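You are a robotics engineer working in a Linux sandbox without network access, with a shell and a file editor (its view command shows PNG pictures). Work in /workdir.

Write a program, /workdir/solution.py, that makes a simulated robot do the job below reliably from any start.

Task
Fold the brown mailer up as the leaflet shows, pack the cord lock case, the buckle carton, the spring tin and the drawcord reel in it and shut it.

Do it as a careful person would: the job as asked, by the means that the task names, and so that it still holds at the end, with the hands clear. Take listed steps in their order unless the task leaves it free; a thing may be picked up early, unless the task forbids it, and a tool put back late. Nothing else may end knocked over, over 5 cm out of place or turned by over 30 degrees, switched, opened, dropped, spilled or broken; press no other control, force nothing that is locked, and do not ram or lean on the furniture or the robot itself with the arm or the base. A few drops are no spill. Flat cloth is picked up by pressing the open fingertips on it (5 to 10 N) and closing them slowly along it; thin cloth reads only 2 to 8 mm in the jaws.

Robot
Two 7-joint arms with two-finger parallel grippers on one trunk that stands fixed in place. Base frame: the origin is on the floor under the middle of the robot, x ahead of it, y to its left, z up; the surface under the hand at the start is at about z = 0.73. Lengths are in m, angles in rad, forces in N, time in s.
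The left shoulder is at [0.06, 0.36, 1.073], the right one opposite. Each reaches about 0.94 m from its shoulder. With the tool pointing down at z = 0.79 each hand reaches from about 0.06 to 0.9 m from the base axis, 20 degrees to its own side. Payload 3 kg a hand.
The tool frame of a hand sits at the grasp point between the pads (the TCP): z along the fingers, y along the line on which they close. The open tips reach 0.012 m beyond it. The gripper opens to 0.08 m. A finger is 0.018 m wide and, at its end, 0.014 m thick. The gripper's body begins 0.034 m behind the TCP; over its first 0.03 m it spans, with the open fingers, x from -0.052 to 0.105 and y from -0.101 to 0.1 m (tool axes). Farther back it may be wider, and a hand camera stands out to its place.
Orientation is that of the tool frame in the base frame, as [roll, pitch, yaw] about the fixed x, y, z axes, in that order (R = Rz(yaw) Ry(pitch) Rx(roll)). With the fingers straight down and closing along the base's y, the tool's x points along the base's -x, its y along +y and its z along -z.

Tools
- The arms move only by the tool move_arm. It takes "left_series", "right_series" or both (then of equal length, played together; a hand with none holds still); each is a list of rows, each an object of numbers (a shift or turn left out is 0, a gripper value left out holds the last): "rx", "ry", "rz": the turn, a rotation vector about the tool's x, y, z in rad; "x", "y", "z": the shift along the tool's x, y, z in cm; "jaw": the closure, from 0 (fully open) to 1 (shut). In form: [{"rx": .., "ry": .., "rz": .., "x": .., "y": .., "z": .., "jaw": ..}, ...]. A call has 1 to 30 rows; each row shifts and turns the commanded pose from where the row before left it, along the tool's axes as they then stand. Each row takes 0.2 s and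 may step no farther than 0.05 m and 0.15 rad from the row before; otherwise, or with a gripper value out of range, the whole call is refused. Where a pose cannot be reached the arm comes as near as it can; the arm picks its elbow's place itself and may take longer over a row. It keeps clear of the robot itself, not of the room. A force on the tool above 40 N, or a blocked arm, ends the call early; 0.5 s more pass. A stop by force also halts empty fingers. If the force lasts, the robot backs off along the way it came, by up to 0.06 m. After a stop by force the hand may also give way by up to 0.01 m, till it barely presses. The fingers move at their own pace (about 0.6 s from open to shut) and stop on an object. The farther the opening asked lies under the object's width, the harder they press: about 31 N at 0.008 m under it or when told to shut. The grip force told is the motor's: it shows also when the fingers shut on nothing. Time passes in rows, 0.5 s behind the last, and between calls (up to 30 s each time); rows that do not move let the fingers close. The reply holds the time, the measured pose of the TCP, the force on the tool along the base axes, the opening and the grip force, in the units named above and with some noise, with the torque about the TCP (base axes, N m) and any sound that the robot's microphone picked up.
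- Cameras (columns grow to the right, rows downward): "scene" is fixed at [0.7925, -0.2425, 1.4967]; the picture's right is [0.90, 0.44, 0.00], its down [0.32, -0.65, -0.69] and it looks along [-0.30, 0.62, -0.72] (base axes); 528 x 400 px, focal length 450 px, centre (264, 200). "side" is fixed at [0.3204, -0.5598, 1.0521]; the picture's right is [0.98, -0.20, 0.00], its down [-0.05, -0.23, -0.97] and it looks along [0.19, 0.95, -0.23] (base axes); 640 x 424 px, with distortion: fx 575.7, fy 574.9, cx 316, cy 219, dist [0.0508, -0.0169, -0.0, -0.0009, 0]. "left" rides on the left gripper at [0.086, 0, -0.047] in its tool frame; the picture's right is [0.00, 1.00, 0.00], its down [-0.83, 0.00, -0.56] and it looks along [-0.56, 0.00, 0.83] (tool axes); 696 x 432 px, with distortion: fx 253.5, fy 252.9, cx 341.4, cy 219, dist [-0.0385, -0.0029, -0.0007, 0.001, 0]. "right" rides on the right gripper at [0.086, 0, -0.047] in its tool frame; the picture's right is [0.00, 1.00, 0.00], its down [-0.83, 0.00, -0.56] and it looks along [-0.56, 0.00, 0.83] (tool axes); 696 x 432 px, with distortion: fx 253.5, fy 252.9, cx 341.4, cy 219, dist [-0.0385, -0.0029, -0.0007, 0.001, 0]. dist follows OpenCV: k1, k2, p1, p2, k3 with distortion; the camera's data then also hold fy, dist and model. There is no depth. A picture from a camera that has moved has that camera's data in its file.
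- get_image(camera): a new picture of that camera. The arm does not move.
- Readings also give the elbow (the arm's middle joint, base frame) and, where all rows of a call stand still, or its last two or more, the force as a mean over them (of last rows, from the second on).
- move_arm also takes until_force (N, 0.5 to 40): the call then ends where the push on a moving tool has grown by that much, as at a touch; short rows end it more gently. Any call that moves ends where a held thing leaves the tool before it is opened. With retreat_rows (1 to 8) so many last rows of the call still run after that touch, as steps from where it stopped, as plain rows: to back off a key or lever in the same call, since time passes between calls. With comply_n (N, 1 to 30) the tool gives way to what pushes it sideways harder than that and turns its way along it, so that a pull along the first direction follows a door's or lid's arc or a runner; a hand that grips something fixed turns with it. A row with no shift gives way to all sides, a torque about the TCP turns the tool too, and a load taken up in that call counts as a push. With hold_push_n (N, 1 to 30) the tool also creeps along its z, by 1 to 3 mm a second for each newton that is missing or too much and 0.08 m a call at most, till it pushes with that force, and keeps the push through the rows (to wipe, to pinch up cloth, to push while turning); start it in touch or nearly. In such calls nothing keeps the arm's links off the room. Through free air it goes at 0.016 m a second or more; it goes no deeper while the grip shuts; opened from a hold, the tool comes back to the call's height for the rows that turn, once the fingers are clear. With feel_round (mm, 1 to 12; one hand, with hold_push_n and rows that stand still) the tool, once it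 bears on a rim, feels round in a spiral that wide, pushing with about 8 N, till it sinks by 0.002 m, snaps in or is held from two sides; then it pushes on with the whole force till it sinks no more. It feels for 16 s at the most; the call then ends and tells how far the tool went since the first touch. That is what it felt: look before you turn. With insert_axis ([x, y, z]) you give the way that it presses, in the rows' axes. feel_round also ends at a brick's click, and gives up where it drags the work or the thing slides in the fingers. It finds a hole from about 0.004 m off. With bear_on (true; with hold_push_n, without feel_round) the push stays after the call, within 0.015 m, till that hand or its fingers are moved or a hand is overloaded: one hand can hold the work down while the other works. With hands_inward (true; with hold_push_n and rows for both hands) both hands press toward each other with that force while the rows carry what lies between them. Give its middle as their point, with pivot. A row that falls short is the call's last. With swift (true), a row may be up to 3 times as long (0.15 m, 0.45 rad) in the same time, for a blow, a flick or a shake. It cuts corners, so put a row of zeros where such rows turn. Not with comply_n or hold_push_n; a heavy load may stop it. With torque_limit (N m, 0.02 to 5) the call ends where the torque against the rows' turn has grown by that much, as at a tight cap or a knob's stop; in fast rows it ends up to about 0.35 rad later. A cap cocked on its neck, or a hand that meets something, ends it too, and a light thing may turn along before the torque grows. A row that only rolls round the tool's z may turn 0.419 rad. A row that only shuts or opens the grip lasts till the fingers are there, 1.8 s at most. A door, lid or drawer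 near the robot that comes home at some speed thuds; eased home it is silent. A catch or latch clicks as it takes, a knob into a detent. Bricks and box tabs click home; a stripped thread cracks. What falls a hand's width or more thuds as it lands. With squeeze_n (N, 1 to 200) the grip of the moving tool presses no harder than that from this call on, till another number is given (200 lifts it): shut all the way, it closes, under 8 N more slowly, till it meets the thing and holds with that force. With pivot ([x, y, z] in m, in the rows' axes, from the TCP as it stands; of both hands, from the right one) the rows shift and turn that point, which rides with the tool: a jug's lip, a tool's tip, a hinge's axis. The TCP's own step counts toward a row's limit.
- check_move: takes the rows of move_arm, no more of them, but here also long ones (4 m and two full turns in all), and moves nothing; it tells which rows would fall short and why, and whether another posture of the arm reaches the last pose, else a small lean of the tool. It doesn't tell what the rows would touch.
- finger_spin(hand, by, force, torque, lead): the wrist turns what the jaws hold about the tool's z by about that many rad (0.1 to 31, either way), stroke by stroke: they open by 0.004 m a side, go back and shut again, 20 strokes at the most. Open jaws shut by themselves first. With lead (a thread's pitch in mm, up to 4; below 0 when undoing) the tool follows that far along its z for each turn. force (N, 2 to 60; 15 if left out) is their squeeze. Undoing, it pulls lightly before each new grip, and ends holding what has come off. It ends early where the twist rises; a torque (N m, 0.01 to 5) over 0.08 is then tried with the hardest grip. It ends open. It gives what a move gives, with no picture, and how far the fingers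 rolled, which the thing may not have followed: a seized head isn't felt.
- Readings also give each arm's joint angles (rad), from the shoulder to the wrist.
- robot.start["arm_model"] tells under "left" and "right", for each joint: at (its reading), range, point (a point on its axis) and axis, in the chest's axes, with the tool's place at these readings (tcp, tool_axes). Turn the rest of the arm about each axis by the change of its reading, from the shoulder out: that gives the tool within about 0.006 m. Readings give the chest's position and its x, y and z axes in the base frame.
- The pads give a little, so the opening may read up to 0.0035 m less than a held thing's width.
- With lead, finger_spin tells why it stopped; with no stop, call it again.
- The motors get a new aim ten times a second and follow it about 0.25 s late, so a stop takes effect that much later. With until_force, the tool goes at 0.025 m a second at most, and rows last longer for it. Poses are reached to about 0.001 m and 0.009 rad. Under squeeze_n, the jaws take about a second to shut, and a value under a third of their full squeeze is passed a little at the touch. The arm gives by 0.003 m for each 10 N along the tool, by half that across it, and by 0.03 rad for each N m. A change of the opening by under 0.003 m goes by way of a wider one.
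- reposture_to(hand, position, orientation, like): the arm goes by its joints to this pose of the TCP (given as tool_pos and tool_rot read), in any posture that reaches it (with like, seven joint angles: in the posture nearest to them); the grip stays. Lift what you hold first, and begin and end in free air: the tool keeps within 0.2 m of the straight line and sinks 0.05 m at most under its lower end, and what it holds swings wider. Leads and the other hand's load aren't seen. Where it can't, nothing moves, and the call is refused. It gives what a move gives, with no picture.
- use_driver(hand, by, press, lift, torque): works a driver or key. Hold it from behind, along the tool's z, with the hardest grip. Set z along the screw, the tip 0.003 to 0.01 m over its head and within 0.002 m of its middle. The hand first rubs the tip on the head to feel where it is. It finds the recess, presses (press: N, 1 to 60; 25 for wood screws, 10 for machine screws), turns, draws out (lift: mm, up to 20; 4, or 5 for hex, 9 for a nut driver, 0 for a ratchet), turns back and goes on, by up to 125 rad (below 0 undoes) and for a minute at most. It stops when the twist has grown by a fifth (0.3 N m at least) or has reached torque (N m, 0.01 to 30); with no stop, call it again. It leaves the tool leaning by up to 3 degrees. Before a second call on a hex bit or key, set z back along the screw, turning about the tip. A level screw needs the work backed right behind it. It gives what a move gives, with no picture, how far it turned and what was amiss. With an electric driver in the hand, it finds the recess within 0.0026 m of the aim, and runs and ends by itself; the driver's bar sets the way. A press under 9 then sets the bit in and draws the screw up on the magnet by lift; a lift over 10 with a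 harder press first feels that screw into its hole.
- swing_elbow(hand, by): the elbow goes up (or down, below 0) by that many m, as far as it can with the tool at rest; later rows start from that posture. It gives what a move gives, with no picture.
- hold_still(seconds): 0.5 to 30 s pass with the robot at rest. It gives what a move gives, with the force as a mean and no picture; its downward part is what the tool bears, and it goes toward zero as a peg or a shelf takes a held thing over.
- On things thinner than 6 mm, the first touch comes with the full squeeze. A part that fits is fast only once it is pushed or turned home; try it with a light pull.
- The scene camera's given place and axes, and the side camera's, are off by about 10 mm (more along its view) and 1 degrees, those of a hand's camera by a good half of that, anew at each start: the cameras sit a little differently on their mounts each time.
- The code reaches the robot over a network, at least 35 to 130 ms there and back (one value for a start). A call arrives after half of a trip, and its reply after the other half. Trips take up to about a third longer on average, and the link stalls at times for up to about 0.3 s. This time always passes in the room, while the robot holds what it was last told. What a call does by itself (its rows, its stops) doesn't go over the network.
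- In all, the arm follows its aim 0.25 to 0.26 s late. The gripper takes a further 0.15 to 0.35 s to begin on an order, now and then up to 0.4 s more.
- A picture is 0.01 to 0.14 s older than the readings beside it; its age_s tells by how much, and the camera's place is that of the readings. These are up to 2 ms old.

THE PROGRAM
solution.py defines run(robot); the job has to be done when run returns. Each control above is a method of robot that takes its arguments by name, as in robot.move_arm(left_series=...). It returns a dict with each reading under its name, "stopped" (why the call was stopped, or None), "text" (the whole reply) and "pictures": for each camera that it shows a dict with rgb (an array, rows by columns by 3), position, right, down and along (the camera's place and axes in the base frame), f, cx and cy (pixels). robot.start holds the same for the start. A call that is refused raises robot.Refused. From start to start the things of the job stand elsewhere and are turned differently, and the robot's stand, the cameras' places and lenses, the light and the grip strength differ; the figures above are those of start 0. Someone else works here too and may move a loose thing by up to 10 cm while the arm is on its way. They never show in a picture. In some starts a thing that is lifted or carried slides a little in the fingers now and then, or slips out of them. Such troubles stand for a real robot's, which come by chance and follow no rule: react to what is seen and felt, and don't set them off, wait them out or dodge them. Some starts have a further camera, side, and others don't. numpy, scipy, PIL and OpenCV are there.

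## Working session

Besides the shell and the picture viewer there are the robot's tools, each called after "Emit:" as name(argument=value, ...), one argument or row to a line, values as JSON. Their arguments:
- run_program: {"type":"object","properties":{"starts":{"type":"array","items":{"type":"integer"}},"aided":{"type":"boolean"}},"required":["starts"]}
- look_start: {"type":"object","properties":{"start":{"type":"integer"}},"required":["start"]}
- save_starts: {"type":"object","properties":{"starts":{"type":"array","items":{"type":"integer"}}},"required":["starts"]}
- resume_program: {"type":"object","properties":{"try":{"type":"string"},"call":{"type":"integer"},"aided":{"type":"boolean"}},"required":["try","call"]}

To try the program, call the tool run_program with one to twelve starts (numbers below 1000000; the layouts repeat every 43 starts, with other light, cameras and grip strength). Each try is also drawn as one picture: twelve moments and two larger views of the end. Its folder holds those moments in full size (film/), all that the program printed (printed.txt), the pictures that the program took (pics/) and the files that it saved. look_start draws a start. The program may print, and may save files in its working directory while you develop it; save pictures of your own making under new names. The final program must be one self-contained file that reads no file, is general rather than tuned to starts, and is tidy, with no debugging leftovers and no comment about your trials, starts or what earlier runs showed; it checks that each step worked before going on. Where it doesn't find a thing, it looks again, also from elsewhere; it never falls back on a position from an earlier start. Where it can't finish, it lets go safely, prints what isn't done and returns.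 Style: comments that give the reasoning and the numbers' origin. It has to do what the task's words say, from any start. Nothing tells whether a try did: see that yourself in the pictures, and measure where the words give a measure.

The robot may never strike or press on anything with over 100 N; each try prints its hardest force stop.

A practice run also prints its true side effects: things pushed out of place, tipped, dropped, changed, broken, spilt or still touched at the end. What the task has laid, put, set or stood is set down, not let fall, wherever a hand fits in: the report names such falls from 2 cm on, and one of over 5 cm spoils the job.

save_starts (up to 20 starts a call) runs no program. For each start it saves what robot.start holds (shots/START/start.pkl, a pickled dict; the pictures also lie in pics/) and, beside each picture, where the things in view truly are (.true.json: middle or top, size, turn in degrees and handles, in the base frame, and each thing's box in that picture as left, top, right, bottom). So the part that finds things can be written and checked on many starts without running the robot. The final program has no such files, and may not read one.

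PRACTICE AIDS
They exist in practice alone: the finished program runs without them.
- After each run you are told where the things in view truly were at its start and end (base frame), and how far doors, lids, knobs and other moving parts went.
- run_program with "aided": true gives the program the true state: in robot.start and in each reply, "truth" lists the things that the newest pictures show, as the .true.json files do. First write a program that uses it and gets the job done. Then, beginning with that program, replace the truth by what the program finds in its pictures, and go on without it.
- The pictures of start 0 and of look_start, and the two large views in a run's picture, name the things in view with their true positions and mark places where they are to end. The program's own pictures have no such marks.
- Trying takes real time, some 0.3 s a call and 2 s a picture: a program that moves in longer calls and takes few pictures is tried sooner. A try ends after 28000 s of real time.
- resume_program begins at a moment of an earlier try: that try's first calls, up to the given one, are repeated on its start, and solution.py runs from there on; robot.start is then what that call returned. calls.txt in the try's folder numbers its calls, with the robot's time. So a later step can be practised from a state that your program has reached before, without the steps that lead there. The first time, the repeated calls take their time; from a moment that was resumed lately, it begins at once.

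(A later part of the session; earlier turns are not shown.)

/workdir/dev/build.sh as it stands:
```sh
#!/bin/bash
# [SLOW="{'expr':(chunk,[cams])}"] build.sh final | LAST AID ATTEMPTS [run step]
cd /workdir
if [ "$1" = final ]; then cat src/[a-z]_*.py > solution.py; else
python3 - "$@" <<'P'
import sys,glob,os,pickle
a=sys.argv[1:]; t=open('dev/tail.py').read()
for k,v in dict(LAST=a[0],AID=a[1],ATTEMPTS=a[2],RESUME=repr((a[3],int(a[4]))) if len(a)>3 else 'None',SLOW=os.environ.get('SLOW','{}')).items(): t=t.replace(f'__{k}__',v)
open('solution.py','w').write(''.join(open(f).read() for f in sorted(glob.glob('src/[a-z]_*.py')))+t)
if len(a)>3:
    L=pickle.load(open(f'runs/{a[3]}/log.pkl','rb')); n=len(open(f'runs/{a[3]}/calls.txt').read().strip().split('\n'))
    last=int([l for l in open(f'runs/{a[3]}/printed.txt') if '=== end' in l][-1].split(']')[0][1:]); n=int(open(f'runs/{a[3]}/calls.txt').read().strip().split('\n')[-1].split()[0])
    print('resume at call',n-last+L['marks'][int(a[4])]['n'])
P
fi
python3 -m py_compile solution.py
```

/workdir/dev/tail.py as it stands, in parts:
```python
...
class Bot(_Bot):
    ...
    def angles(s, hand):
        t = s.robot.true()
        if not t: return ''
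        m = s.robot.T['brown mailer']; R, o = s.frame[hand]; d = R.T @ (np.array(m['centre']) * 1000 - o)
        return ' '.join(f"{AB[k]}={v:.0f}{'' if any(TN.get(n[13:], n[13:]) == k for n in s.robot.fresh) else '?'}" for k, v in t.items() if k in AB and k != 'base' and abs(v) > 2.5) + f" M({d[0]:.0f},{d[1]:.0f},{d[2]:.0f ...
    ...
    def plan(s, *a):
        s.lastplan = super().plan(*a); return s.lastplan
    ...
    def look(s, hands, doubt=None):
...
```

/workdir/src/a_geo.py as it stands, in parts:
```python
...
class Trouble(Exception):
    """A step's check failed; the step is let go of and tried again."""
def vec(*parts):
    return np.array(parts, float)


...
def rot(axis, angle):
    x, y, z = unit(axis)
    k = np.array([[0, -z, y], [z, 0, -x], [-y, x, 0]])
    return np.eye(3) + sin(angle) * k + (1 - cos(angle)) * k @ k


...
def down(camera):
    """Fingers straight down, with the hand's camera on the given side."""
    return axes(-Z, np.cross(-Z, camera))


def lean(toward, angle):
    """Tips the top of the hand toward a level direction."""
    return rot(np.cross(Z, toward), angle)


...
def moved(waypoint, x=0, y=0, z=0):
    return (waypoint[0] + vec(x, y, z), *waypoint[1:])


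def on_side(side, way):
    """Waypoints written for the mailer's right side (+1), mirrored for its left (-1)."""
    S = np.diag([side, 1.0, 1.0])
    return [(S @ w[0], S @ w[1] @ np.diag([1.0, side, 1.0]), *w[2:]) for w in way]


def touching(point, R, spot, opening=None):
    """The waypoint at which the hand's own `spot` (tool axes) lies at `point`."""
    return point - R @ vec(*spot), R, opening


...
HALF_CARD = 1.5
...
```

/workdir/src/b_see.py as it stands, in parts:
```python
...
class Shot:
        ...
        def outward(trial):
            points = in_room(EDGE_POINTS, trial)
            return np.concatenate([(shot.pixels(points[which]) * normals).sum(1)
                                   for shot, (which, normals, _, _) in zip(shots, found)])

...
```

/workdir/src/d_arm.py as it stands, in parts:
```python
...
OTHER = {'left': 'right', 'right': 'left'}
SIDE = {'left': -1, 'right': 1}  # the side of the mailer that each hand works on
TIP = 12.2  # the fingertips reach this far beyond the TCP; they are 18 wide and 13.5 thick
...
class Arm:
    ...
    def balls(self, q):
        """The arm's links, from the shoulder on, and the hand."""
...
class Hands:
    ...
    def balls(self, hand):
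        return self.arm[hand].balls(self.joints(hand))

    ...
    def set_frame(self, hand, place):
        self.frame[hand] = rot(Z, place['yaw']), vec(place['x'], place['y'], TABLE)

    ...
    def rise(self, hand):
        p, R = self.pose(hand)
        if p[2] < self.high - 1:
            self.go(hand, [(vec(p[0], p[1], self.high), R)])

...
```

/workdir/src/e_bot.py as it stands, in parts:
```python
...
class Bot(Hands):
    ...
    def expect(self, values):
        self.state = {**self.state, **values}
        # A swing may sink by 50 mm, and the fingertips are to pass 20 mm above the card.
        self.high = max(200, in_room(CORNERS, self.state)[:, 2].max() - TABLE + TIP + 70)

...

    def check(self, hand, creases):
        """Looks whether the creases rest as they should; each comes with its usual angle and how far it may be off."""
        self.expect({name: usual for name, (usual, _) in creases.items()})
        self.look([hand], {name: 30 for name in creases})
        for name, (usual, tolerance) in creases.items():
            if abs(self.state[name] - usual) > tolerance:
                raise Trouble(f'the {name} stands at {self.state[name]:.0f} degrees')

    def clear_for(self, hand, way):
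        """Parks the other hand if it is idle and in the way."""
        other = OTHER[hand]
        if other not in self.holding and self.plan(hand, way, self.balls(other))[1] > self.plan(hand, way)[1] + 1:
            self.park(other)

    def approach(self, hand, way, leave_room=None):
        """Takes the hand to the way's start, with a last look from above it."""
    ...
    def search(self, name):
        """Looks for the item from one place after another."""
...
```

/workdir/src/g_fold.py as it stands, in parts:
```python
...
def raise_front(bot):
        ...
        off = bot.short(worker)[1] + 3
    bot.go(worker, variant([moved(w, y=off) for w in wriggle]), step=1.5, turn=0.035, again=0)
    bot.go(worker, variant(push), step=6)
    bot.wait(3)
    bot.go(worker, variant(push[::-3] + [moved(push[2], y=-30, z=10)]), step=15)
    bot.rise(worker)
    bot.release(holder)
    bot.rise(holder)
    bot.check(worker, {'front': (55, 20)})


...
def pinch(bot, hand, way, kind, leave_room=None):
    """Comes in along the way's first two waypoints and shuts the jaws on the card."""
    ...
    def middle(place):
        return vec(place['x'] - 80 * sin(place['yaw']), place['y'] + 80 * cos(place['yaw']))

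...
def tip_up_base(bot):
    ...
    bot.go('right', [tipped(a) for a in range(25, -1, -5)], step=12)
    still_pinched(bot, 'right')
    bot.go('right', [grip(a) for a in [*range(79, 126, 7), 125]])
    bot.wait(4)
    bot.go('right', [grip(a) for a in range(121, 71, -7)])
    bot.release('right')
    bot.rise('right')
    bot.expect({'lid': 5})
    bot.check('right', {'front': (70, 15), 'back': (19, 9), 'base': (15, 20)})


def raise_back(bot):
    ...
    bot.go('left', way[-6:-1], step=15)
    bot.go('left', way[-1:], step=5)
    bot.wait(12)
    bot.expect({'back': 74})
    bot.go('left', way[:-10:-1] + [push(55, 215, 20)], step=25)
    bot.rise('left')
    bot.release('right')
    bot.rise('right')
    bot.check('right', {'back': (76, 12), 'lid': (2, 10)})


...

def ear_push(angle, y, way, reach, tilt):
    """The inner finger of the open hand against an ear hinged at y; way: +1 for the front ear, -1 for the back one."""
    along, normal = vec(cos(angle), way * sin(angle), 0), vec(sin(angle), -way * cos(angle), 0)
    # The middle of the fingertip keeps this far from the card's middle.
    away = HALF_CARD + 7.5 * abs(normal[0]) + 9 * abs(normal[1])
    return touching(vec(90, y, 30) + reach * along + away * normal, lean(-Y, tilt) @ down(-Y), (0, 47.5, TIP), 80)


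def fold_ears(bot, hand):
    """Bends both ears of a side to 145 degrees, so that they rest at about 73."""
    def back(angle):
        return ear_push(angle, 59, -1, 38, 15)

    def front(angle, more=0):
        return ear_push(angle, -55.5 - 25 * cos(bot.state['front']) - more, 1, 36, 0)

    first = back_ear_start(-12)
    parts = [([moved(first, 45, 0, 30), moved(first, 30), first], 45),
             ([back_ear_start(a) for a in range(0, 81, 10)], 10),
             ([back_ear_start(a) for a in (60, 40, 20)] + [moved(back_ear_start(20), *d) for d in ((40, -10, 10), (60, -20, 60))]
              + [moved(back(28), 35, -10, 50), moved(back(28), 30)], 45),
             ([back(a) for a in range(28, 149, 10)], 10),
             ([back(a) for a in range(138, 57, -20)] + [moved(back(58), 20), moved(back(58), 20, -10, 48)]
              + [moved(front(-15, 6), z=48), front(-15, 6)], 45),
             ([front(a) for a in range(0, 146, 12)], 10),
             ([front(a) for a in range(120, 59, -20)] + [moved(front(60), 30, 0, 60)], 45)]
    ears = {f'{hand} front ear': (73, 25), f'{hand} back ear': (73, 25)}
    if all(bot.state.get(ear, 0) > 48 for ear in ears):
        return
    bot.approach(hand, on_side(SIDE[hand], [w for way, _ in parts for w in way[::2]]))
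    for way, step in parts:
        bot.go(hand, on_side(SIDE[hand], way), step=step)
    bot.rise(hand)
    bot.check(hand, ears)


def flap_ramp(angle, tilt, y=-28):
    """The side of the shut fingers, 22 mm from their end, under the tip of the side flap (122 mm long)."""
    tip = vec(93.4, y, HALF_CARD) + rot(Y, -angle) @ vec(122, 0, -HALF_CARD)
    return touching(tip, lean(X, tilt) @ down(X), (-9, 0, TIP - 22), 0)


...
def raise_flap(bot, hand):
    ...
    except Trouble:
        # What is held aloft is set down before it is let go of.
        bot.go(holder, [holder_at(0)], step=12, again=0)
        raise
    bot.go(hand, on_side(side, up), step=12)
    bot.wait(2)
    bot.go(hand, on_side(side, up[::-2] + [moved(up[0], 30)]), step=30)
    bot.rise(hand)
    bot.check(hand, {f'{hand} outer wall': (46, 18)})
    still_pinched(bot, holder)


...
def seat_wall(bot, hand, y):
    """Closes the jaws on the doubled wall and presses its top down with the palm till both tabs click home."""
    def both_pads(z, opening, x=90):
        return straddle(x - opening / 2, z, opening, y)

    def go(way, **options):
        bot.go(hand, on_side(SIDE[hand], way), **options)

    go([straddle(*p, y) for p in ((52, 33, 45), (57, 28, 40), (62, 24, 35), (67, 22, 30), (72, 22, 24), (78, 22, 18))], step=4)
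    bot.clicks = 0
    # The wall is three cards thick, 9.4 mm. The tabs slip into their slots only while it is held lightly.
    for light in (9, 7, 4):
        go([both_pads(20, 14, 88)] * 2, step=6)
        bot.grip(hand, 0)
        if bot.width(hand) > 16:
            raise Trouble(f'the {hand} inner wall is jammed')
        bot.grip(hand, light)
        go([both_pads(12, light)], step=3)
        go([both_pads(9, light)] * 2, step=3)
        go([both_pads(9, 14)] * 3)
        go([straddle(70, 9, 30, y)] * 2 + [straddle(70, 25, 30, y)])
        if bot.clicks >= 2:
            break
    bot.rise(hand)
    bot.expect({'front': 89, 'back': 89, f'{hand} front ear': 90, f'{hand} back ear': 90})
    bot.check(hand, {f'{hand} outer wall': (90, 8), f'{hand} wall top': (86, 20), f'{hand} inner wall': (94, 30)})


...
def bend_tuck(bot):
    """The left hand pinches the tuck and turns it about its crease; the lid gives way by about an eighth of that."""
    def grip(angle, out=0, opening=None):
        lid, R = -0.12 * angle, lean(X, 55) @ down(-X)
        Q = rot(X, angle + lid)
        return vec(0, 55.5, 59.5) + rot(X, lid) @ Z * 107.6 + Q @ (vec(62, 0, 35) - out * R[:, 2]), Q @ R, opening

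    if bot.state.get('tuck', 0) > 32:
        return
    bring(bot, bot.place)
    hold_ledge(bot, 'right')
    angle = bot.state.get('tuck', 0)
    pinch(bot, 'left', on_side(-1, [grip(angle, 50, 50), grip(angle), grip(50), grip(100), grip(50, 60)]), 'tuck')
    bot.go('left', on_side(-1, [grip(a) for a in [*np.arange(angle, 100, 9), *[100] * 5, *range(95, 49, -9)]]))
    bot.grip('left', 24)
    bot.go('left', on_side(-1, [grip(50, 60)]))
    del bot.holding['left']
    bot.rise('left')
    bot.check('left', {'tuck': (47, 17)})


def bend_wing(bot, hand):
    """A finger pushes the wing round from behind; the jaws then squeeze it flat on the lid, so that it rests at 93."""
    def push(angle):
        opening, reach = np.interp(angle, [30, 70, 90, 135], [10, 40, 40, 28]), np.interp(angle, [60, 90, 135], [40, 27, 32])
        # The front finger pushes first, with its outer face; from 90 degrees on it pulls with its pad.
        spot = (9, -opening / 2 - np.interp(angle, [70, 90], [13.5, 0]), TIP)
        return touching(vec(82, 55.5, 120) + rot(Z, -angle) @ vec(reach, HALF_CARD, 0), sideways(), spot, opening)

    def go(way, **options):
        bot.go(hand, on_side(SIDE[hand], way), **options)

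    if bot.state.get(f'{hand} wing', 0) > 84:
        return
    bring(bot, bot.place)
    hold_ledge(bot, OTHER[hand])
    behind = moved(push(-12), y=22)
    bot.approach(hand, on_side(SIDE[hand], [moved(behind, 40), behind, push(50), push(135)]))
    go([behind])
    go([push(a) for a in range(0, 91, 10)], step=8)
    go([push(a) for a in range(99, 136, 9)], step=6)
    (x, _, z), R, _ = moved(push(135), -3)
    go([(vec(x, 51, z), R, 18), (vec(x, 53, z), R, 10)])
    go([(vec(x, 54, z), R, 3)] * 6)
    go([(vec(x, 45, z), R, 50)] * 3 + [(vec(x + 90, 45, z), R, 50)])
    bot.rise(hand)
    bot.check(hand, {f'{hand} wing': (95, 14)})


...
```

View /tmp/m.png

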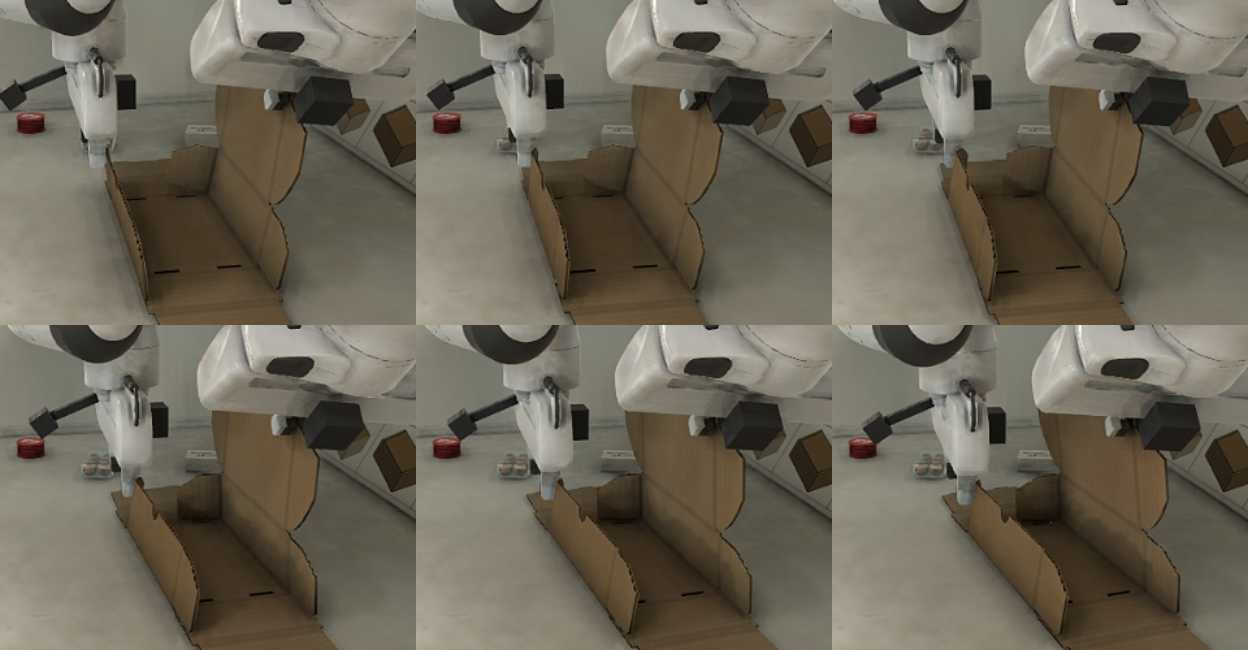

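```bash
cd /workdir; cat > dev/ed.py <<'E'
def sub(f,a,b):
    f='/workdir/'+f; s=open(f).read(); assert s.count(a)==1,(f,a,s.count(a)); open(f,'w').write(s.replace(a,b))
def between(f,a,b,new):
    f='/workdir/'+f; s=open(f).read(); assert s.count(a)==1,(f,a,s.count(a)); i=s.index(a); j=s.index(b,i) if b else len(s); open(f,'w').write(s[:i]+new+s[j:])
E
cd dev; python3 - <<'E'
from ed import *
g='src/g_fold.py'
sub(g,"def ear_push(angle, y, way, reach, tilt):","def ear_push(angle, y, z, way, tilt):")
sub(g,"touching(vec(90, y, 30) + reach * along","touching(vec(90, y, z) + 38 * along")
sub(g,"ear_push(angle, 59, -1, 38, 15)","ear_push(angle, 59, 30, -1, 15)")
between(g,"    def front(angle, more=0):","    first = back_ear_start","""    def front(angle):
        # The front wall leans out and is free to give way: first inward, then outward. So that it gives little,
        # the hand leans as the ear does and only the fingertip touches, low down.
        y, tilt = np.interp(angle, [-15, 12, 60, 120], [-70, -60, -58, -66]), np.interp(angle, [0, 45, 90], [24, 14, 0])
        return ear_push(angle, y, 22, 1, tilt)

""")
sub(g,"[moved(front(-15, 6), z=48), front(-15, 6)]","[moved(front(-15), 0, -15, 52), front(-15)]")
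sub(g,"moved(front(60), 30, 0, 60)]","moved(front(60), 30, 0, 68)]")
E
cd ..; SLOW="{'fn==\"fold_ears\" and n==13':(3,[])}" dev/build.sh 99 1 1 045_start0 5
```

```text
resume at call 89
```

Emit:
resume_program(
  try="045_start0",
  call=89,
  aided=true,
)

```text
start 0: the program ran to its end; ended at 372 s after 98 calls; force stops 0; side effects: none; picture: runs/047_start0/film.png
truly, at the start (base frame, m): brown mailer middle [0.448, 0.131, 0.731], turned -64.0 degrees; cord lock case middle [0.448, 0.426, 0.741], turned 75.0 degrees; brown mailer inside top [0.451, 0.133, 0.733], turned -64.0 degrees; buckle carton middle [0.6, 0.409, 0.74], turned -19.0 degrees; spring tin middle [0.742, 0.546, 0.74], turned 11.0 degrees; drawcord reel middle [0.36, 0.527, 0.74], turned 147.0 degrees; brown mailer right outer wall middle [0.501, 0.021, 0.731], turned to -0.0 degrees (shut 90.0, open 0.0); brown mailer right wall top middle [0.515, -0.008, 0.731], turned to 0.0 degrees (shut 90.0, open 0.0); brown mailer right front ear middle [0.422, -0.008, 0.731], turned to -0.0 degrees (shut 90.0, open 0.0); brown mailer right back ear middle [0.572, 0.065, 0.731], turned to 0.0 degrees (shut 90.0, open 0.0); brown mailer right inner wall middle [0.529, -0.037, 0.731], turned to 0.0 degrees (shut 90.0, open 0.0); brown mailer front wall middle [0.372, 0.095, 0.731], turned to 0.0 degrees (shut 90.0, open 0.0); brown mailer back wall middle [0.524, 0.168, 0.731], turned to -0.0 degrees (shut 90.0, open 0.0); brown mailer right lid wing middle [0.644, 0.112, 0.731], turned to 0.0 degrees (shut 90.0, open 0.0); brown mailer lid middle [0.598, 0.204, 0.731], turned to -0.0 degrees (shut 90.0, open 0.0); liner ring middle [0.475, -0.165, 0.75], turned -90.0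 degrees
truly, at the end (base frame, m): brown mailer middle [0.482, 0.132, 0.731], turned -89.0 degrees; cord lock case middle [0.448, 0.426, 0.741], turned 75.0 degrees; brown mailer inside top [0.486, 0.132, 0.733], turned -89.0 degrees; buckle carton middle [0.6, 0.409, 0.74], turned -19.0 degrees; spring tin middle [0.742, 0.546, 0.74], turned 11.0 degrees; drawcord reel middle [0.36, 0.527, 0.74], turned 147.0 degrees; brown mailer tuck flap middle [0.586, 0.133, 0.916], turned to -0.7 degrees (shut 90.0, open 0.0); brown mailer left lid wing middle [0.564, 0.236, 0.841], turned to -0.1 degrees (shut 90.0, open 0.0); brown mailer right lid wing middle [0.567, 0.03, 0.841], turned to 0.6 degrees (shut 90.0, open 0.0); brown mailer lid middle [0.566, 0.133, 0.84], turned to 1.0 degrees (shut 90.0, open 0.0); brown mailer right inner wall middle [0.483, 0.03, 0.794], turned to 50.4 degrees (shut 90.0, open 0.0); brown mailer right wall top middle [0.484, 0.003, 0.78], turned to 55.2 degrees (shut 90.0, open 0.0); brown mailer right front ear middle [0.441, 0.034, 0.765], turned to 73.0 degrees (shut 90.0, open 0.0); brown mailer left back ear middle [0.52, 0.229, 0.764], turned to 73.3 degrees (shut 90.0, open 0.0); brown mailer right back ear middle [0.523, 0.036, 0.764], turned to 74.6 degrees (shut 90.0, open 0.0); brown mailer right outer wall middle [0.483, 0.02, 0.754], turned to 50.7 degrees (shut 90.0, open 0.0)
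truly, parts that move: brown mailer right outer wall turns from 90 (shut) to 0 (open) degrees: -0 at the start, -0.2 to 93.2 on the way, 50.7 at the end; brown mailer right wall top turns from 90 (shut) to 0 (open) degrees: 0 at the start, -0.2 to 97.1 on the way, 55.2 at the end; brown mailer right front ear turns from 90 (shut) to 0 (open) degrees: -0 at the start, -0 to 144 on the way, 73 at the end; brown mailer right back ear turns from 90 (shut) to 0 (open) degrees: 0 at the start, 0 to 144.6 on the way, 74.6 at the end; brown mailer right inner wall turns from 90 (shut) to 0 (open) degrees: 0 at the start, 0 to 92 on the way, 50.4 at the end; brown mailer front wall turns from 90 (shut) to 0 (open) degrees: 0 at the start, 0 to 85.4 on the way, 70.9 at the end; brown mailer back wall turns from 90 (shut) to 0 (open) degrees: -0 at the start, -0 to 84.2 on the way, 74.7 at the end; brown mailer right lid wing turns from 90 (shut) to 0 (open) degrees: 0 at the start, -0.6 to 1.2 on the way, 0.6 at the end
1585 l [-74  52 153] e [-2.5  1.2  4.4] F [-2.6  2.8 10.8] w 2.7 | F=66 rfe=91 lbe=74? rO=90 lO=18? lfe=51? rP=13 rI=11 rbe=90 B=74? L=5 M(-1,-3,2) y0 t0 q [-0.   0.2  0.2  2.4  1.2  0.8  0.7]
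[89]     roll_right:1586 r [ 81 -34  73] e [ 0.4 -1.6  1.6] F [ 1.3 -3.2  3. ] w 66.3 | F=83 rfe=90 lbe=74? rO=90 lO=18? lfe=51? rP=57 rI=9 rbe=90 B=74? L=4 M(-0,1,1) y1 t0 q [ 1.9  0.9 -0.9  2.2  0.8  0.3  1.7]
[90]     roll_right:1587 r [ 74 -38  57] e [ 0.4 -0.1  2.8] F [-1.1  0.6  3.7] w 55.8 | F=84 rfe=90 lbe=74? rO=90 lO=18? lfe=51? rP=93 rI=18 rbe=90 B=74? L=3 M(-0,1,1) y1 t0 q [ 1.6  0.7 -0.7  2.2  0.6  0.5  1.2]
[91]     roll_right:1588 r [ 72 -22  47] e [ 0.4 -0.4  1. ] F [-0.8 -1.1  1.7] w 50.3 | F=85 rfe=90 lbe=74? rO=90 lO=18? lfe=51? rP=97 rI=25 rbe=90 B=74? L=3 M(-0,1,1) y1 t0 q [ 1.3  0.7 -0.5  2.1  0.6  0.5  0.4]
[92]     seat_wall:1553 r [ 87 -22  34] e [-2.1  0.   1.7] F [-3.2  0.1  3.9] w 20.9 | F=85 rfe=89 lbe=74? rO=89 lO=18? lfe=51? rP=95 rI=67 rbe=89 B=74? L=3 M(-0,1,1) y1 t0 q [ 1.3  0.7 -0.4  2.1  0.6  0.5  0.4]
[93]     seat_wall:1557 r [ 88 -22  32] e [-2.1  0.   4.5] F [-4.5  0.9  6.9] w 19.2 | F=84 rfe=89 lbe=74? rO=89 lO=18? lfe=51? rP=88 rI=76 rbe=89 B=74? L=3 M(-0,1,1) y1 t0 q [ 1.3  0.7 -0.4  2.1  0.6  0.5  0.4]
[94]     seat_wall:1558 r [ 88 -22  32] e [-1.9  0.   4.6] F [-2.8 -0.9  8.7] w 17.4 | F=83 rfe=90 lbe=74? rO=90 lO=18? lfe=51? rP=82 rI=84 rbe=90 B=74? L=3 M(-0,1,1) y1 t0 q [ 1.3  0.7 -0.4  2.1  0.6  0.5  0.4]
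rolling in the right wall: the right inner wall is jammed
[95]     release:868 l [-116   51  210] e [-0.7 -0.7  0.4] F [ 0.5 -0.   0.7] w 49.7 | F=83 rfe=91 lbe=74? rO=90 lO=18? lfe=51? rP=78 rI=89 rbe=90 B=83 L=3? M(-1,-3,1) y0 t0 q [-0.1  0.1  0.1  2.4  1.   0.9  0.8]
[96]     let_go:877 l [-116   51  295] e [ 0.8 -0.2 -0.1] F [ 0.4  0.6 -0.1] w 49.7 | F=83 rfe=91 lbe=74? rO=90 lO=18? lfe=51? rP=76 rI=92 rbe=90 B=83 M(-1,-3,1) y0 t0 q [-0.1 -0.1  0.1  2.4  0.9  1.1  1. ]
[97]     release:868 r [ 88 -22 107] e [-0.3  0.3  0.6] F [ 0.6 -0.6 -0.1] w 50.2 | F=71 rfe=73 lbe=74? rO=51 lO=18? lfe=51? rP=55 rI=50 rbe=75 B=75 M(-0,1,1) y1 t0 q [ 1.3  0.5 -0.5  2.1  0.5  0.6  0.5]
[98]     let_go:877 r [ 88 -22 295] e [ 0.8 -0.1  0.7] F [ 0.9 -0.5 -0.7] w 50.2 | F=71? rfe=73 lbe=73 rO=51 lO=18? lfe=51? rP=55 rI=50 rbe=75 B=75? M(-0,1,1) y1 t0 q [ 1.5  0.1 -0.7  2.1  0.1  1.   0.7]
Not done: rolling in the right wall
[98] === end t=372 real 456 F=71? rfe=73 lbe=73 rO=51 lO=18? lfe=51? rP=55 rI=50 rbe=75 B=75? M(-1,-3,1) y0 t0
```

```bash
cd /workdir; cat > dev/p.sh <<'E'
#!/bin/bash
# p.sh run from to : compact log (no joints, no stale angles)
sed -n "/^\[$2\]/,/^\[$3\]/p" /workdir/runs/$1*/printed.txt | sed -E 's/ q \[.*//; s/ [A-Za-z]+=-?[0-9]+\?//g; s/ +/ /g; s/\[ /[/g'
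E
chmod +x dev/p.sh; dev/p.sh 047 18 88
```

```text
[18] fold_ears:1463 l [-173 36 42] e [-0. -0.2 -0.1] F [-0.4 0.1 0.6] w 79.4 | lbe=60 L=3 M(0,-1,2) y0 t0
[19] fold_ears:1463 l [-156 21 42] e [-0.6 -0.7 -0.2] F [-0.8 -0.8 0.6] w 79.4 | lbe=81 M(0,-2,2) y0 t0
[20] fold_ears:1463 l [-137 16 42] e [-0.3 0. -0.1] F [-1.2 0.4 1.8] w 79.4 | lbe=107 L=3 M(0,-2,2) y0 t0
[21] fold_ears:1463 l [-118 21 42] e [0.4 -0.8 0.1] F [-1. -0.9 1.1] w 79.4 | lbe=136 B=79 L=3 M(0,-2,2) y0 t0
[22] fold_ears:1463 l [-112 25 42] e [0.1 -0.3 0. ] F [-1.3 -0.1 -0.4] w 79.4 | lbe=145 B=79 L=3 M(0,-1,2) y0 t0
[23] fold_ears:1463 l [-171 -97 33] e [0.3 1. 1.1] F [-0.7 -0. 0.4] w 79.5 | lbe=74 B=78 L=4 M(0,-2,2) y0 t0
[24] fold_ears:1463 l [-177 -60 34] e [0.4 0.2 0.6] F [0.3 -1.7 1. ] w 79.4 | lbe=74 lfe=20 B=78 L=4 M(0,-0,2) y-1 t0
[25] fold_ears:1463 l [-167 -33 34] e [-2. -1.5 2.4] F [-7.6 -5.6 2.3] w 78.4 | lbe=74 lfe=41 B=84 M(2,6,4) y-1 t2
[26] fold_ears:1463 l [-143 -24 34] e [-7.2 -2.4 0. ] F [-19.6 -10.2 1.3] w 76.6 | lbe=74 lfe=41 M(15,30,2) y5 t0
[27] fold_ears:1463 l [-122 -29 34] e [-6.3 0.2 2.8] F [-17.4 -3.5 5.5] w 77.0 | lbe=74 lfe=96 M(16,25,1) y8 t0
[28] fold_ears:1463 l [-115 -33 34] e [-5.3 -0. 3. ] F [-15.1 -4. 6. ] w 77.1 | lbe=74 lfe=100 M(20,25,1) y11 t0
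[29] fold_ears:1463 l [-197 -33 102] e [0.2 0.2 -0. ] F [0.4 -0.1 -0.1] w 79.5 | lbe=73 lfe=51 M(2,4,1) y0 t0
[30] fold_ears:1464 l [-197 -33 299] e [-1.2 -0. 0.8] F [0.9 0.5 -0.1] w 79.5 | F=71 B=84 M(2,4,2) y0 t0
[31] LOOK l 0.97 err(-0.1,0.8) 0.1 B87(+3) lfe52(+1) lbe79(+5)
[32] swing l cost 0.9 [0. -0.3 -0.1 2.5 -0. 0.9 -1.6] 
[33] LOOK l 1.00 err(-1.4,-0.3) -0.2 lbe78(+5)
[34] approach:855 l [-250 -15 135] e [-0.7 -0.6 1.8] F [-0.2 0.8 -0.3] w 0.0 | lfe=51 B=84 M(1,0,2) y0 t0
[35] raise_flap:1496 r [74 109 235] e [-0.7 -0.3 -1. ] F [-0.1 0.1 -1.3] w 2.6 | lbe=73 lfe=51 B=67 M(-1,2,80) y0 t5
[36] raise_flap:1498 l [-222 -15 65] e [-1.1 -0.7 -1. ] F [-0.6 0.6 -0.8] w 0.0 | lbe=73 lfe=51 B=67 M(0,-3,80) y0 t5
[37] raise_flap:1499 r [74 88 152] e [1. 0.6 3.4] F [3.5 1.9 4.4] w 2.6 | lbe=73 lI=10 lP=11 lO=26 lfe=51 M(0,2,1) y0 t0
[37] raise_flap:1499 l [-194 -15 66] e [-0.9 0.8 0.3] F [-2.5 0.1 0.8] w 0.0 | lbe=73 lI=10 lP=11 lO=26 lfe=51 M(1,-3,1) y0 t0
[38] raise_flap:1504 l [-103 -28 104] e [-1. -1.5 0.8] F [-0.2 1.3 0.2] w 0.0 | lbe=88 lI=7 lP=8 lO=86 lfe=87 M(3,-11,1) y1 t0
[40] raise_flap:1506 l [-214 -28 72] e [-0.6 1.6 0. ] F [-0.2 -0.3 0.1] w 0.0 | lbe=74 lO=43 lfe=58 B=74 L=3 M(1,-11,2) y1 t0
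[41] raise_flap:1507 l [-214 -28 299] e [-1.3 -0.1 1.6] F [0.1 -0.2 -0.1] w 0.0 | B=74 L=4 M(1,-11,2) y1 t0
[42] LOOK l 1.00 err(-0.2,-0.6) -0.6 F59(-12) lfe53(-5) lbe78(+5) lO45(+2)
[43] release:868 r [116 97 209] e [-0.5 0.3 0. ] F [-0.5 -0.1 -0.7] w 49.8 | B=73 M(-0,-6,1) y0 t0
[43] === 6 folding in the right ears t=265 real 193
[44] swing l cost 1.2 [0.3 0. -0.1 2.2 0. 1. 1.9] DIFFERS [0.1 0. 0.1 2.2 -0. 1. 1.9]
[45] LOOK l 1.00 err(-0.7,1.1) 0.8 F56(-15) L-2(-3) lfe61(+3) lbe78(+4)
[46] approach:855 l [-123 102 203] e [-0.2 -0.3 -0.5] F [-0.1 0.8 0.3] w 60.1 | lbe=74 lO=43 B=73 M(1,-1,1) y-1 t0
[47] pinch:1251 l [-74 92 155] e [0.1 -1.1 -2.2] F [-0.4 -0.7 0.2] w 60.1 | lbe=74 lO=43 B=73 M(1,-1,1) y-1 t0
[48] pinch:1252 l [-74 92 155] e [-0.1 -1.1 -1.7] F [-0. -0.6 0.8] w 2.7 | lbe=74 lO=43 B=74 L=3 M(1,-3,2) y0 t0
[49] hold_lid:1416 l [-74 92 151] e [0.3 0.6 1.8] F [1.7 0.7 6.2] w 2.7 | lbe=74 lO=43 B=73 L=4 M(1,-3,2) y0 t0
[50] hold_lid:1417 l [-74 77 153] e [-0. 0.8 2.1] F [0.7 -0.4 6.9] w 2.7 | lbe=74 lO=42 lfe=57 B=79 L=3 M(1,-3,2) y0 t0
[51] swing:751 r [119 100 299] e [-0.3 0.3 1.8] F [-1.1 0. -0.1] w 49.8 | lbe=74 lO=42 lfe=57 B=79 L=3 M(1,-3,2) y0 t0
[52] swing r cost 1.3 [-0.5 0.2 1.1 2.1 -0.2 1. -0.9] 
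[53] LOOK r 0.98 err(1.0,0.5) -0.0 F59(-11) lfe60(+3) lbe78(+4) lO45(+3)
[54] approach:855 r [182 46 70] e [-0. -0.9 1.5] F [0.3 -0.2 0.5] w 44.6 | lbe=74 L=3 M(-1,-1,2) y0 t0
[55] fold_ears:1463 r [137 46 40] e [-0.7 -1.2 1.6] F [0.2 -1.3 0.2] w 44.6 | lbe=74 L=3 M(-1,-1,2) y0 t0
[56] fold_ears:1463 r [97 6 40] e [0.8 0.9 -0.1] F [0.4 1. -1. ] w 26.6 | rbe=74 B=79 L=3 M(-2,-2,2) y-1 t0
[57] fold_ears:1463 r [207 49 42] e [0.3 0.6 -0.2] F [-0.4 0.4 1. ] w 79.6 | lbe=74 rbe=36 L=3 M(-1,-1,2) y0 t0
[58] fold_ears:1463 r [173 36 42] e [0. -0.2 -0.5] F [0.5 0.4 1.5] w 79.5 | lbe=74 rbe=60 L=3 M(-1,-1,2) y0 t0
[59] fold_ears:1463 r [156 21 42] e [0.1 -0. -0.1] F [-0.1 -0.6 1. ] w 79.5 | lbe=74 rbe=81 L=3 M(-1,-1,2) y0 t0
[60] fold_ears:1463 r [137 16 42] e [-0.1 -0.3 0.7] F [0.4 -0.8 0.6] w 79.5 | lbe=74 rbe=104 L=3 M(-1,-1,2) y0 t0
[61] fold_ears:1463 r [118 21 42] e [-0.2 -0.1 -0.7] F [0.1 -1.5 1.3] w 79.5 | rbe=134 B=79 L=3 M(-2,-2,2) y0 t0
[62] fold_ears:1463 r [112 25 42] e [0.3 0.3 -0.9] F [2.1 0.5 0.3] w 79.5 | rbe=145 B=79 L=3 M(-2,-1,2) y0 t0
[63] fold_ears:1463 r [171 -97 33] e [0.2 -1.2 0.6] F [-0.6 -0.4 0.2] w 79.6 | lbe=74 B=78 L=4 M(-1,-1,1) y0 t0
[64] fold_ears:1463 r [177 -60 34] e [0.2 0.2 0.2] F [0.9 -1.8 0.3] w 79.6 | rfe=19 lbe=74 rbe=73 L=4 M(-1,0,2) y1 t0
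[65] fold_ears:1463 r [167 -33 34] e [-0.1 1.2 1.1] F [0.6 -0.9 0.6] w 79.4 | rfe=64 lbe=74 rbe=73 L=4 M(-1,0,1) y0 t0
[66] fold_ears:1463 r [143 -24 34] e [-0. 0.5 0.4] F [2. 0.2 1. ] w 79.4 | rfe=109 lbe=74 rbe=73 L=4 M(-2,-1,1) y0 t0
[67] fold_ears:1463 r [122 -29 34] e [0.8 0.3 -0.4] F [0.1 0.1 0.1] w 79.5 | F=72 rfe=133 rbe=73 L=4 M(-2,-1,2) y0 t0
[68] fold_ears:1463 r [115 -33 34] e [-0.5 0.9 -1. ] F [0.7 0.7 -0.2] w 79.4 | F=70 rfe=144 lbe=74 rbe=73 L=4 M(-2,-2,2) y0 t0
[69] fold_ears:1463 r [197 -33 102] e [-0.9 1.5 0.9] F [-0.2 0.5 -0.3] w 79.7 | rfe=73 lbe=74 rbe=73 L=4 M(-2,-1,2) y0 t0
[70] fold_ears:1464 r [197 -33 298] e [-0. 1.6 1.2] F [-0.4 0.9 -0.7] w 79.7 | lbe=74 lO=18 lfe=51 B=78 L=4 M(-2,-1,1) y0 t0
[71] LOOK r 0.91 err(0.6,0.1) -0.3 F66(-3) lfe56(+5) lbe77(+4) lO42(+24) rfe92(+19) rbe113(+40)
[71] !!! AIDED None
[72] swing r cost 1.3 [0.1 -0.2 0.4 2.4 0.1 0.9 -1.1] 
[73] LOOK r 1.00 err(1.1,-0.3) -0.3 lfe56(+5)
[74] approach:855 r [250 -15 135] e [1.4 -0.8 0.2] F [0.4 0.6 0.9] w 0.0 | lbe=74 lO=18 B=78 L=4 M(-1,0,1) y0 t0
[75] raise_flap:1496 l [-74 109 235] e [-0. -1.3 0.4] F [-0.2 -0.4 -1.2] w 2.7 | rfe=73 lbe=74 B=67 M(-0,1,83) y0 t4
[76] raise_flap:1498 r [222 -15 65] e [-0.5 -1.5 -1.4] F [0.7 0.2 0.9] w 0.0 | rfe=73 lbe=74 B=67 M(-0,4,84) y0 t4
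[77] raise_flap:1499 l [-74 88 152] e [-1.8 1.7 2.1] F [-2.6 1.4 4.3] w 2.7 | rfe=73 lbe=74 rO=26 rP=11 rI=10 rbe=73 M(-1,2,1) y-1 t0
[77] raise_flap:1499 r [194 -15 66] e [-0.5 -1.6 -0.3] F [2.8 -0.2 1.1] w 0.0 | rfe=73 lbe=74 rO=26 rP=11 rI=10 rbe=73 M(-2,5,1) y-1 t0
[78] raise_flap:1504 r [103 -28 104] e [0.6 -1.2 0.9] F [1.8 -0. 0.2] w 0.0 | rfe=88 lbe=74 rO=86 rP=7 rI=6 rbe=88 L=3 M(-3,-3,2) y-1 t0
[80] raise_flap:1506 r [214 -28 72] e [0.2 0. -1. ] F [1.2 1.1 -0.4] w 0.0 | rfe=73 lbe=74 rO=45 rbe=73 L=3 M(-2,-2,2) y-1 t0
[81] raise_flap:1507 r [214 -28 298] e [2.2 -1.7 0.2] F [0. 1.1 0.1] w 0.0 | lbe=74 lO=18 lfe=51 B=74 L=4 M(-2,-2,1) y-1 t0
[82] LOOK r 0.99 err(-0.8,0.1) 0.3 F67(-3) lfe57(+5) rO46(+1)
[82] === 7 rolling in the right wall t=0 real 371
[83] swing r cost 29.4 [-0.2 -0.2 0.8 2.4 0.2 0.9 -1.1] 
[84] LOOK r 1.00 err(0.4,0.6) 0.1 F66(-4) lfe57(+5)
[85] approach:855 r [224 -28 94] e [-0.7 1.6 -1.4] F [0.5 0.3 0.6] w 0.0 | rfe=73 lbe=74 rO=45 B=74 L=4 M(1,0,2) y-0 t0
[87] roll_right:1584 r [99 -67 92] e [0.8 -0.8 -0.2] F [1.8 -1.4 -0.5] w 66.3 | F=66 rfe=97 lbe=74 rO=93 rP=10 rI=8 rbe=104 L=3 M(-1,0,4) y-0 t3
[88] roll_right:1585 l [-74 52 153] e [-2.5 1.2 4.4] F [-2.6 2.8 10.8] w 2.7 | F=66 rfe=91 rO=90 rP=13 rI=11 rbe=90 L=5 M(-1,-3,2) y0 t0
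```

```bash
cd /workdir/dev; python3 - <<'E'
from ed import *
g='src/g_fold.py'
between(g,"def ear_push(","def flap_ramp",'''def back_ear_push(angle):
    """The inner finger of the open hand against the back ear, 38 mm from its crease."""
    along, normal = rot(Z, -angle) @ X, rot(Z, -angle) @ Y
    # The middle of the fingertip keeps this far from the card's middle.
    away = HALF_CARD + 7.5 * abs(normal[0]) + 9 * abs(normal[1])
    return touching(vec(90, 59, 30) + 38 * along + away * normal, lean(-Y, 15) @ down(-Y), (0, 47.5, TIP), 80)


def fold_back_ear(bot, hand):
    """Bends the ear to 145 degrees, so that it rests at 73. The wing above it leaves no room for a pinch."""
    start, push = back_ear_start, back_ear_push
    parts = [([moved(start(-12), 45, 0, 30), moved(start(-12), 30), start(-12)], 45),
             ([start(a) for a in range(0, 81, 10)], 10),
             ([start(a) for a in (60, 40, 20)] + [moved(start(20), 40, -10, 10), moved(start(20), 60, -20, 60),
                                                  moved(push(28), 35, -10, 50), moved(push(28), 30)], 45),
             ([push(a) for a in range(28, 149, 10)], 10),
             ([push(a) for a in range(138, 57, -20)] + [moved(push(58), 20), moved(push(58), 20, -10, 48)], 45)]
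    bot.approach(hand, on_side(SIDE[hand], [w for way, _ in parts for w in way[::2]]))
    for way, step in parts:
        bot.go(hand, on_side(SIDE[hand], way), step=step)


def fold_front_ear(bot, hand):
    """Pinches the ear and turns it about its crease. A push would tip the front wall in and dig the ear into the flap."""
    def grip(angle, opening=None, up=0, wall=76):
        Q = rot(X, 90 - wall)
        turn = Q @ rot(Z, angle)
        return vec(90, -55.5, HALF_CARD) + Q @ Z * (36 + up) + turn @ X * 35, turn @ down(X), opening

    def way(turn):
        rest, wall = bot.state.get(f'{hand} front ear', 0), bot.state['front']
        return turn(on_side(SIDE[hand], [grip(rest, 36, 55, wall), grip(rest, 36, 0, wall)]
                            + [grip(a) for a in [*np.arange(rest, 142, 8), 142, 142, *range(134, 77, -8)]]
                            + [grip(76, 24)] * 3 + [grip(76, 24, 55)]))

    bot.set_frame(hand, bot.state)
    turn = min((list, turned_round), key=lambda turn: bot.plan(hand, way(turn)[::3], bot.balls(OTHER[hand]))[1])
    pinch(bot, hand, way(turn), 'front ear')
    bot.go(hand, way(turn)[2:])
    del bot.holding[hand]


def fold_ears(bot, hand):
    for ear, fold in ((f'{hand} back ear', fold_back_ear), (f'{hand} front ear', fold_front_ear)):
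        if bot.state.get(ear, 0) < 55:
            fold(bot, hand)
            bot.rise(hand)
            bot.check(hand, {ear: (73, 55, 180)})
            bot.expect({ear: 73})


''')
sub(g,"{'front': (55, 20)}","{'front': (55, 35, 80)}")
sub(g,"{'front': (70, 15), 'back': (19, 9), 'base': (15, 20)}","{'front': (70, 55, 85), 'back': (18, 10, 40), 'base': (16, -5, 40)}")
sub(g,"{'back': (76, 12), 'lid': (2, 10)}","{'back': (76, 65, 90), 'lid': (4, -8, 14)}")
sub(g,"outer wall': (46, 18)}","outer wall': (46, 30, 70)}")
sub(g,"(90, 8), f'{hand} wall top': (86, 20), f'{hand} inner wall': (94, 30)}","(90, 82, 98), f'{hand} wall top': (86, 65, 110), f'{hand} inner wall': (94, 65, 125)}")
sub(g,"{'tuck': (47, 17)}","{'tuck': (47, 32, 65)}")
sub(g,"wing': (95, 14)}","wing': (95, 84, 115)}")
e='src/e_bot.py'
between(e,"    def check(","    def clear_for",'''    def check(self, hand, creases):
        """Looks whether the creases rest as they should; each comes with its usual, least and greatest angle."""
        self.expect({name: angles[0] for name, angles in creases.items()})
        self.look([hand], {name: 30 for name in creases})
        for name, (_, least, greatest) in creases.items():
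            if not least < self.state[name] < greatest:
                raise Trouble(f'the {name} stands at {self.state[name]:.0f} degrees')

''')
sub('dev/tail.py',"s.clock = float((re.search(r'clock: ([\\d.]+)', r.get('text', '')) or [0, 0])[1])","s.clock = float((re.search(r'(?:clock|time)\\D{0,4}([\\d.]+)', r.get('text', '')) or [0, s.__dict__.get('clock', 0)])[1])")
E
cd ..; SLOW="{'fn==\"fold_front_ear\" and n>13':(6,[])}" dev/build.sh 99 1 1 045_start0 5
```

```text
resume at call 89
```

Emit:
resume_program(
  try="045_start0",
  call=89,
  aided=true,
)

```text
start 0: the program ran to its end; ended at 235 s after 24 calls; force stops 0; side effects: none; picture: runs/048_start0/film.png
truly, at the start (base frame, m): brown mailer middle [0.448, 0.131, 0.731], turned -64.0 degrees; cord lock case middle [0.448, 0.426, 0.741], turned 75.0 degrees; brown mailer inside top [0.451, 0.133, 0.733], turned -64.0 degrees; buckle carton middle [0.6, 0.409, 0.74], turned -19.0 degrees; spring tin middle [0.742, 0.546, 0.74], turned 11.0 degrees; drawcord reel middle [0.36, 0.527, 0.74], turned 147.0 degrees; brown mailer right outer wall middle [0.501, 0.021, 0.731], turned to -0.0 degrees (shut 90.0, open 0.0); brown mailer right wall top middle [0.515, -0.008, 0.731], turned to 0.0 degrees (shut 90.0, open 0.0); brown mailer right front ear middle [0.422, -0.008, 0.731], turned to -0.0 degrees (shut 90.0, open 0.0); brown mailer right back ear middle [0.572, 0.065, 0.731], turned to 0.0 degrees (shut 90.0, open 0.0); brown mailer right inner wall middle [0.529, -0.037, 0.731], turned to 0.0 degrees (shut 90.0, open 0.0); brown mailer front wall middle [0.372, 0.095, 0.731], turned to 0.0 degrees (shut 90.0, open 0.0); brown mailer back wall middle [0.524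, 0.168, 0.731], turned to -0.0 degrees (shut 90.0, open 0.0); brown mailer right lid wing middle [0.644, 0.112, 0.731], turned to 0.0 degrees (shut 90.0, open 0.0); brown mailer lid middle [0.598, 0.204, 0.731], turned to -0.0 degrees (shut 90.0, open 0.0); liner ring middle [0.475, -0.165, 0.75], turned -90.0 degrees
truly, at the end (base frame, m): brown mailer middle [0.488, 0.132, 0.731], turned -90.0 degrees; cord lock case middle [0.448, 0.426, 0.741], turned 75.0 degrees; brown mailer inside top [0.492, 0.132, 0.733], turned -90.0 degrees; buckle carton middle [0.6, 0.409, 0.74], turned -19.0 degrees; spring tin middle [0.742, 0.546, 0.74], turned 11.0 degrees; drawcord reel middle [0.36, 0.527, 0.74], turned 147.0 degrees; brown mailer tuck flap middle [0.582, 0.131, 0.919], turned to 0.8 degrees (shut 90.0, open 0.0); brown mailer right lid wing middle [0.567, 0.028, 0.841], turned to 0.4 degrees (shut 90.0, open 0.0); brown mailer lid middle [0.568, 0.131, 0.841], turned to 4.4 degrees (shut 90.0, open 0.0); brown mailer left lid wing middle [0.568, 0.234, 0.841], turned to 0.7 degrees (shut 90.0, open 0.0); brown mailer right back ear middle [0.549, 0.017, 0.758], turned to 0.2 degrees (shut 90.0, open 0.0); brown mailer left front ear middle [0.423, 0.246, 0.757], turned to -0.0 degrees (shut 90.0, open 0.0); brown mailer left back ear middle [0.528, 0.228, 0.764], turned to 73.7 degrees (shut 90.0, open 0.0); brown mailer back wall middle [0.551, 0.131, 0.76], turned to 75.1 degrees (shut 90.0, open 0.0); brown mailer left wall top middle [0.489, 0.286, 0.732], turned to -0.0 degrees (shut 90.0, open 0.0); brown mailer right outer wall middle [0.487, 0.009, 0.732], turned to 0.3 degrees (shut 90.0, open 0.0)
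truly, parts that move: brown mailer right outer wall turns from 90 (shut) to 0 (open) degrees: -0 at the start, -0.2 to 0.4 on the way, 0.3 at the end; brown mailer right wall top turns from 90 (shut) to 0 (open) degrees: 0 at the start, -0.2 to 0 on the way, -0.2 at the end; brown mailer right front ear turns from 90 (shut) to 0 (open) degrees: -0 at the start, -0 to -0 on the way, 0 at the end; brown mailer right back ear turns from 90 (shut) to 0 (open) degrees: 0 at the start, 0 to 0.2 on the way, 0.2 at the end; brown mailer right inner wall turns from 90 (shut) to 0 (open) degrees: 0 at the start, 0 to 0.4 on the way, 0.4 at the end; brown mailer front wall turns from 90 (shut) to 0 (open) degrees: 0 at the start, 0 to 0 on the way, 0 at the end; brown mailer back wall turns from 90 (shut) to 0 (open) degrees: -0 at the start, -0 to 78.2 on the way, 75.1 at the end; brown mailer right lid wing turns from 90 (shut) to 0 (open) degrees: 0 at the start, 0 to 0.9 on the way, 0.4 at the end
 2.7 | F=69? B=73 L=8 M(-2,-1,2) y0 t0 q [ 1.1  0.7 -0.7  1.9  1.5  1.1  1.2]
[11]     hold_lid:1417 r [ 74  77 153] e [-0.3  2.4  4.4] F [-2.2  3.2  9.4] w 2.7 | F=69? B=78 L=5 M(-3,-1,2) y0 t0 q [ 1.2  0.6 -0.7  1.9  1.5  1.   1.2]
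[12]    swing l cost 0.4 [ 0.2 -0.2 -0.1  2.4 -0.   0.9 -1.5] 
[13] LOOK l 1.00 err(0.5,0.8) -0.1 
[14]     approach:855 l [-182   46   70] e [ 0.3 -0.8 -0.8] F [ 0.6 -0.1  1.3] w 44.0 | F=69? B=78? L=5 M(0,-1,2) y0 t0 q [ 0.1  0.4 -0.   2.4  0.9  0.5 -2.3]
[15]     fold_back_ear:1448 l [-137   46   40] e [-0.5  0.5  0.8] F [ 0.2 -0.3  0.5] w 44.0 | F=69? B=78? L=5 M(0,-1,2) y0 t0 q [ 0.1  0.5  0.1  2.4  0.9  0.4 -2.3]
[16]     fold_back_ear:1448 l [-97   6  40] e [-0.1  0.4 -0.5] F [-1.9  0.2  0.5] w 26.3 | F=69? lbe=78 B=78 L=4 M(1,-2,2) y0 t0 q [ 0.2  0.5  0.2  2.4  2.1  0.1 -2.4]
[17]     fold_back_ear:1448 l [-207   49   42] e [ 0.3 -0.3  1.1] F [0.6 0.9 0.3] w 79.5 | F=69? lbe=38 B=78? L=5 M(1,-2,2) y0 t0 q [ 0.2  0.5  0.   2.4  1.1 -0.1 -0.9]
[18]     fold_back_ear:1448 l [-112   25   42] e [-0.2  0.3  0.4] F [-1.2  0.4 -0.8] w 79.4 | F=69? lbe=144 B=77 L=5 M(1,-2,2) y0 t0 q [ 0.6  0.5 -0.1  2.5  1.1 -0.1 -0.6]
[19]     fold_back_ear:1448 l [-188   20   90] e [-0.6  0.3  0.3] F [1.  0.5 0. ] w 79.5 | F=69? lbe=74 B=77? L=5 M(1,-2,2) y0 t0 q [ 0.6  0.3 -0.3  2.6  1.   0.  -0.7]
[20]     fold_ears:1475 l [-188   20  298] e [-0.4 -2.1 -1.7] F [-0.5  1.   0.5] w 79.5 | F=69? lbe=74? B=77 L=5 M(1,-2,2) y0 t0 q [ 0.8 -0.5 -0.8  2.6 -0.5  0.7  0.5]
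[21] LOOK l 0.99 err(0.8,0.4) 0.1 lbe88(+14)
[21] !!! AIDED None
[22] NOTE ['the left forearm leant on something, up to 46 N', 'hardest press of base, trunk or arm so far: 40 N']
[22] STOP stopped (left hand): the arm was blocked (forearm on something outside); the commanded pose is now the measured one
folding in the left ears: stopped (left hand): the arm was blocked (forearm on something outside); the commanded pose is now the measured one
[23] NOTE ['hardest press of base, trunk or arm so far: 40 N']
[23]     release:868 r [116  86 215] e [ 0.5 -1.3 -0.7] F [-0.2 -0.3  0.7] w 50.4 | F=69? lbe=74? B=75 L=4 M(-2,-2,1) y0 t0 q [ 1.2  0.5 -0.8  2.   1.4  1.1  1.2]
[24] NOTE ['hardest press of base, trunk or arm so far: 40 N']
[24]     let_go:877 r [116  86 298] e [ 0.2 -0.9 -0.8] F [-0.2  0.8  0.1] w 50.4 | F=69? lbe=74 B=75 L=4 M(-2,-2,1) y0 t0 q [ 1.3  0.3 -0.9  2.   1.2  1.1  1.4]
Not done: folding in the left ears
[24] === end t=234 real 112 F=69? lbe=74 B=75 L=4 M(0,0,1) y0 t0
```

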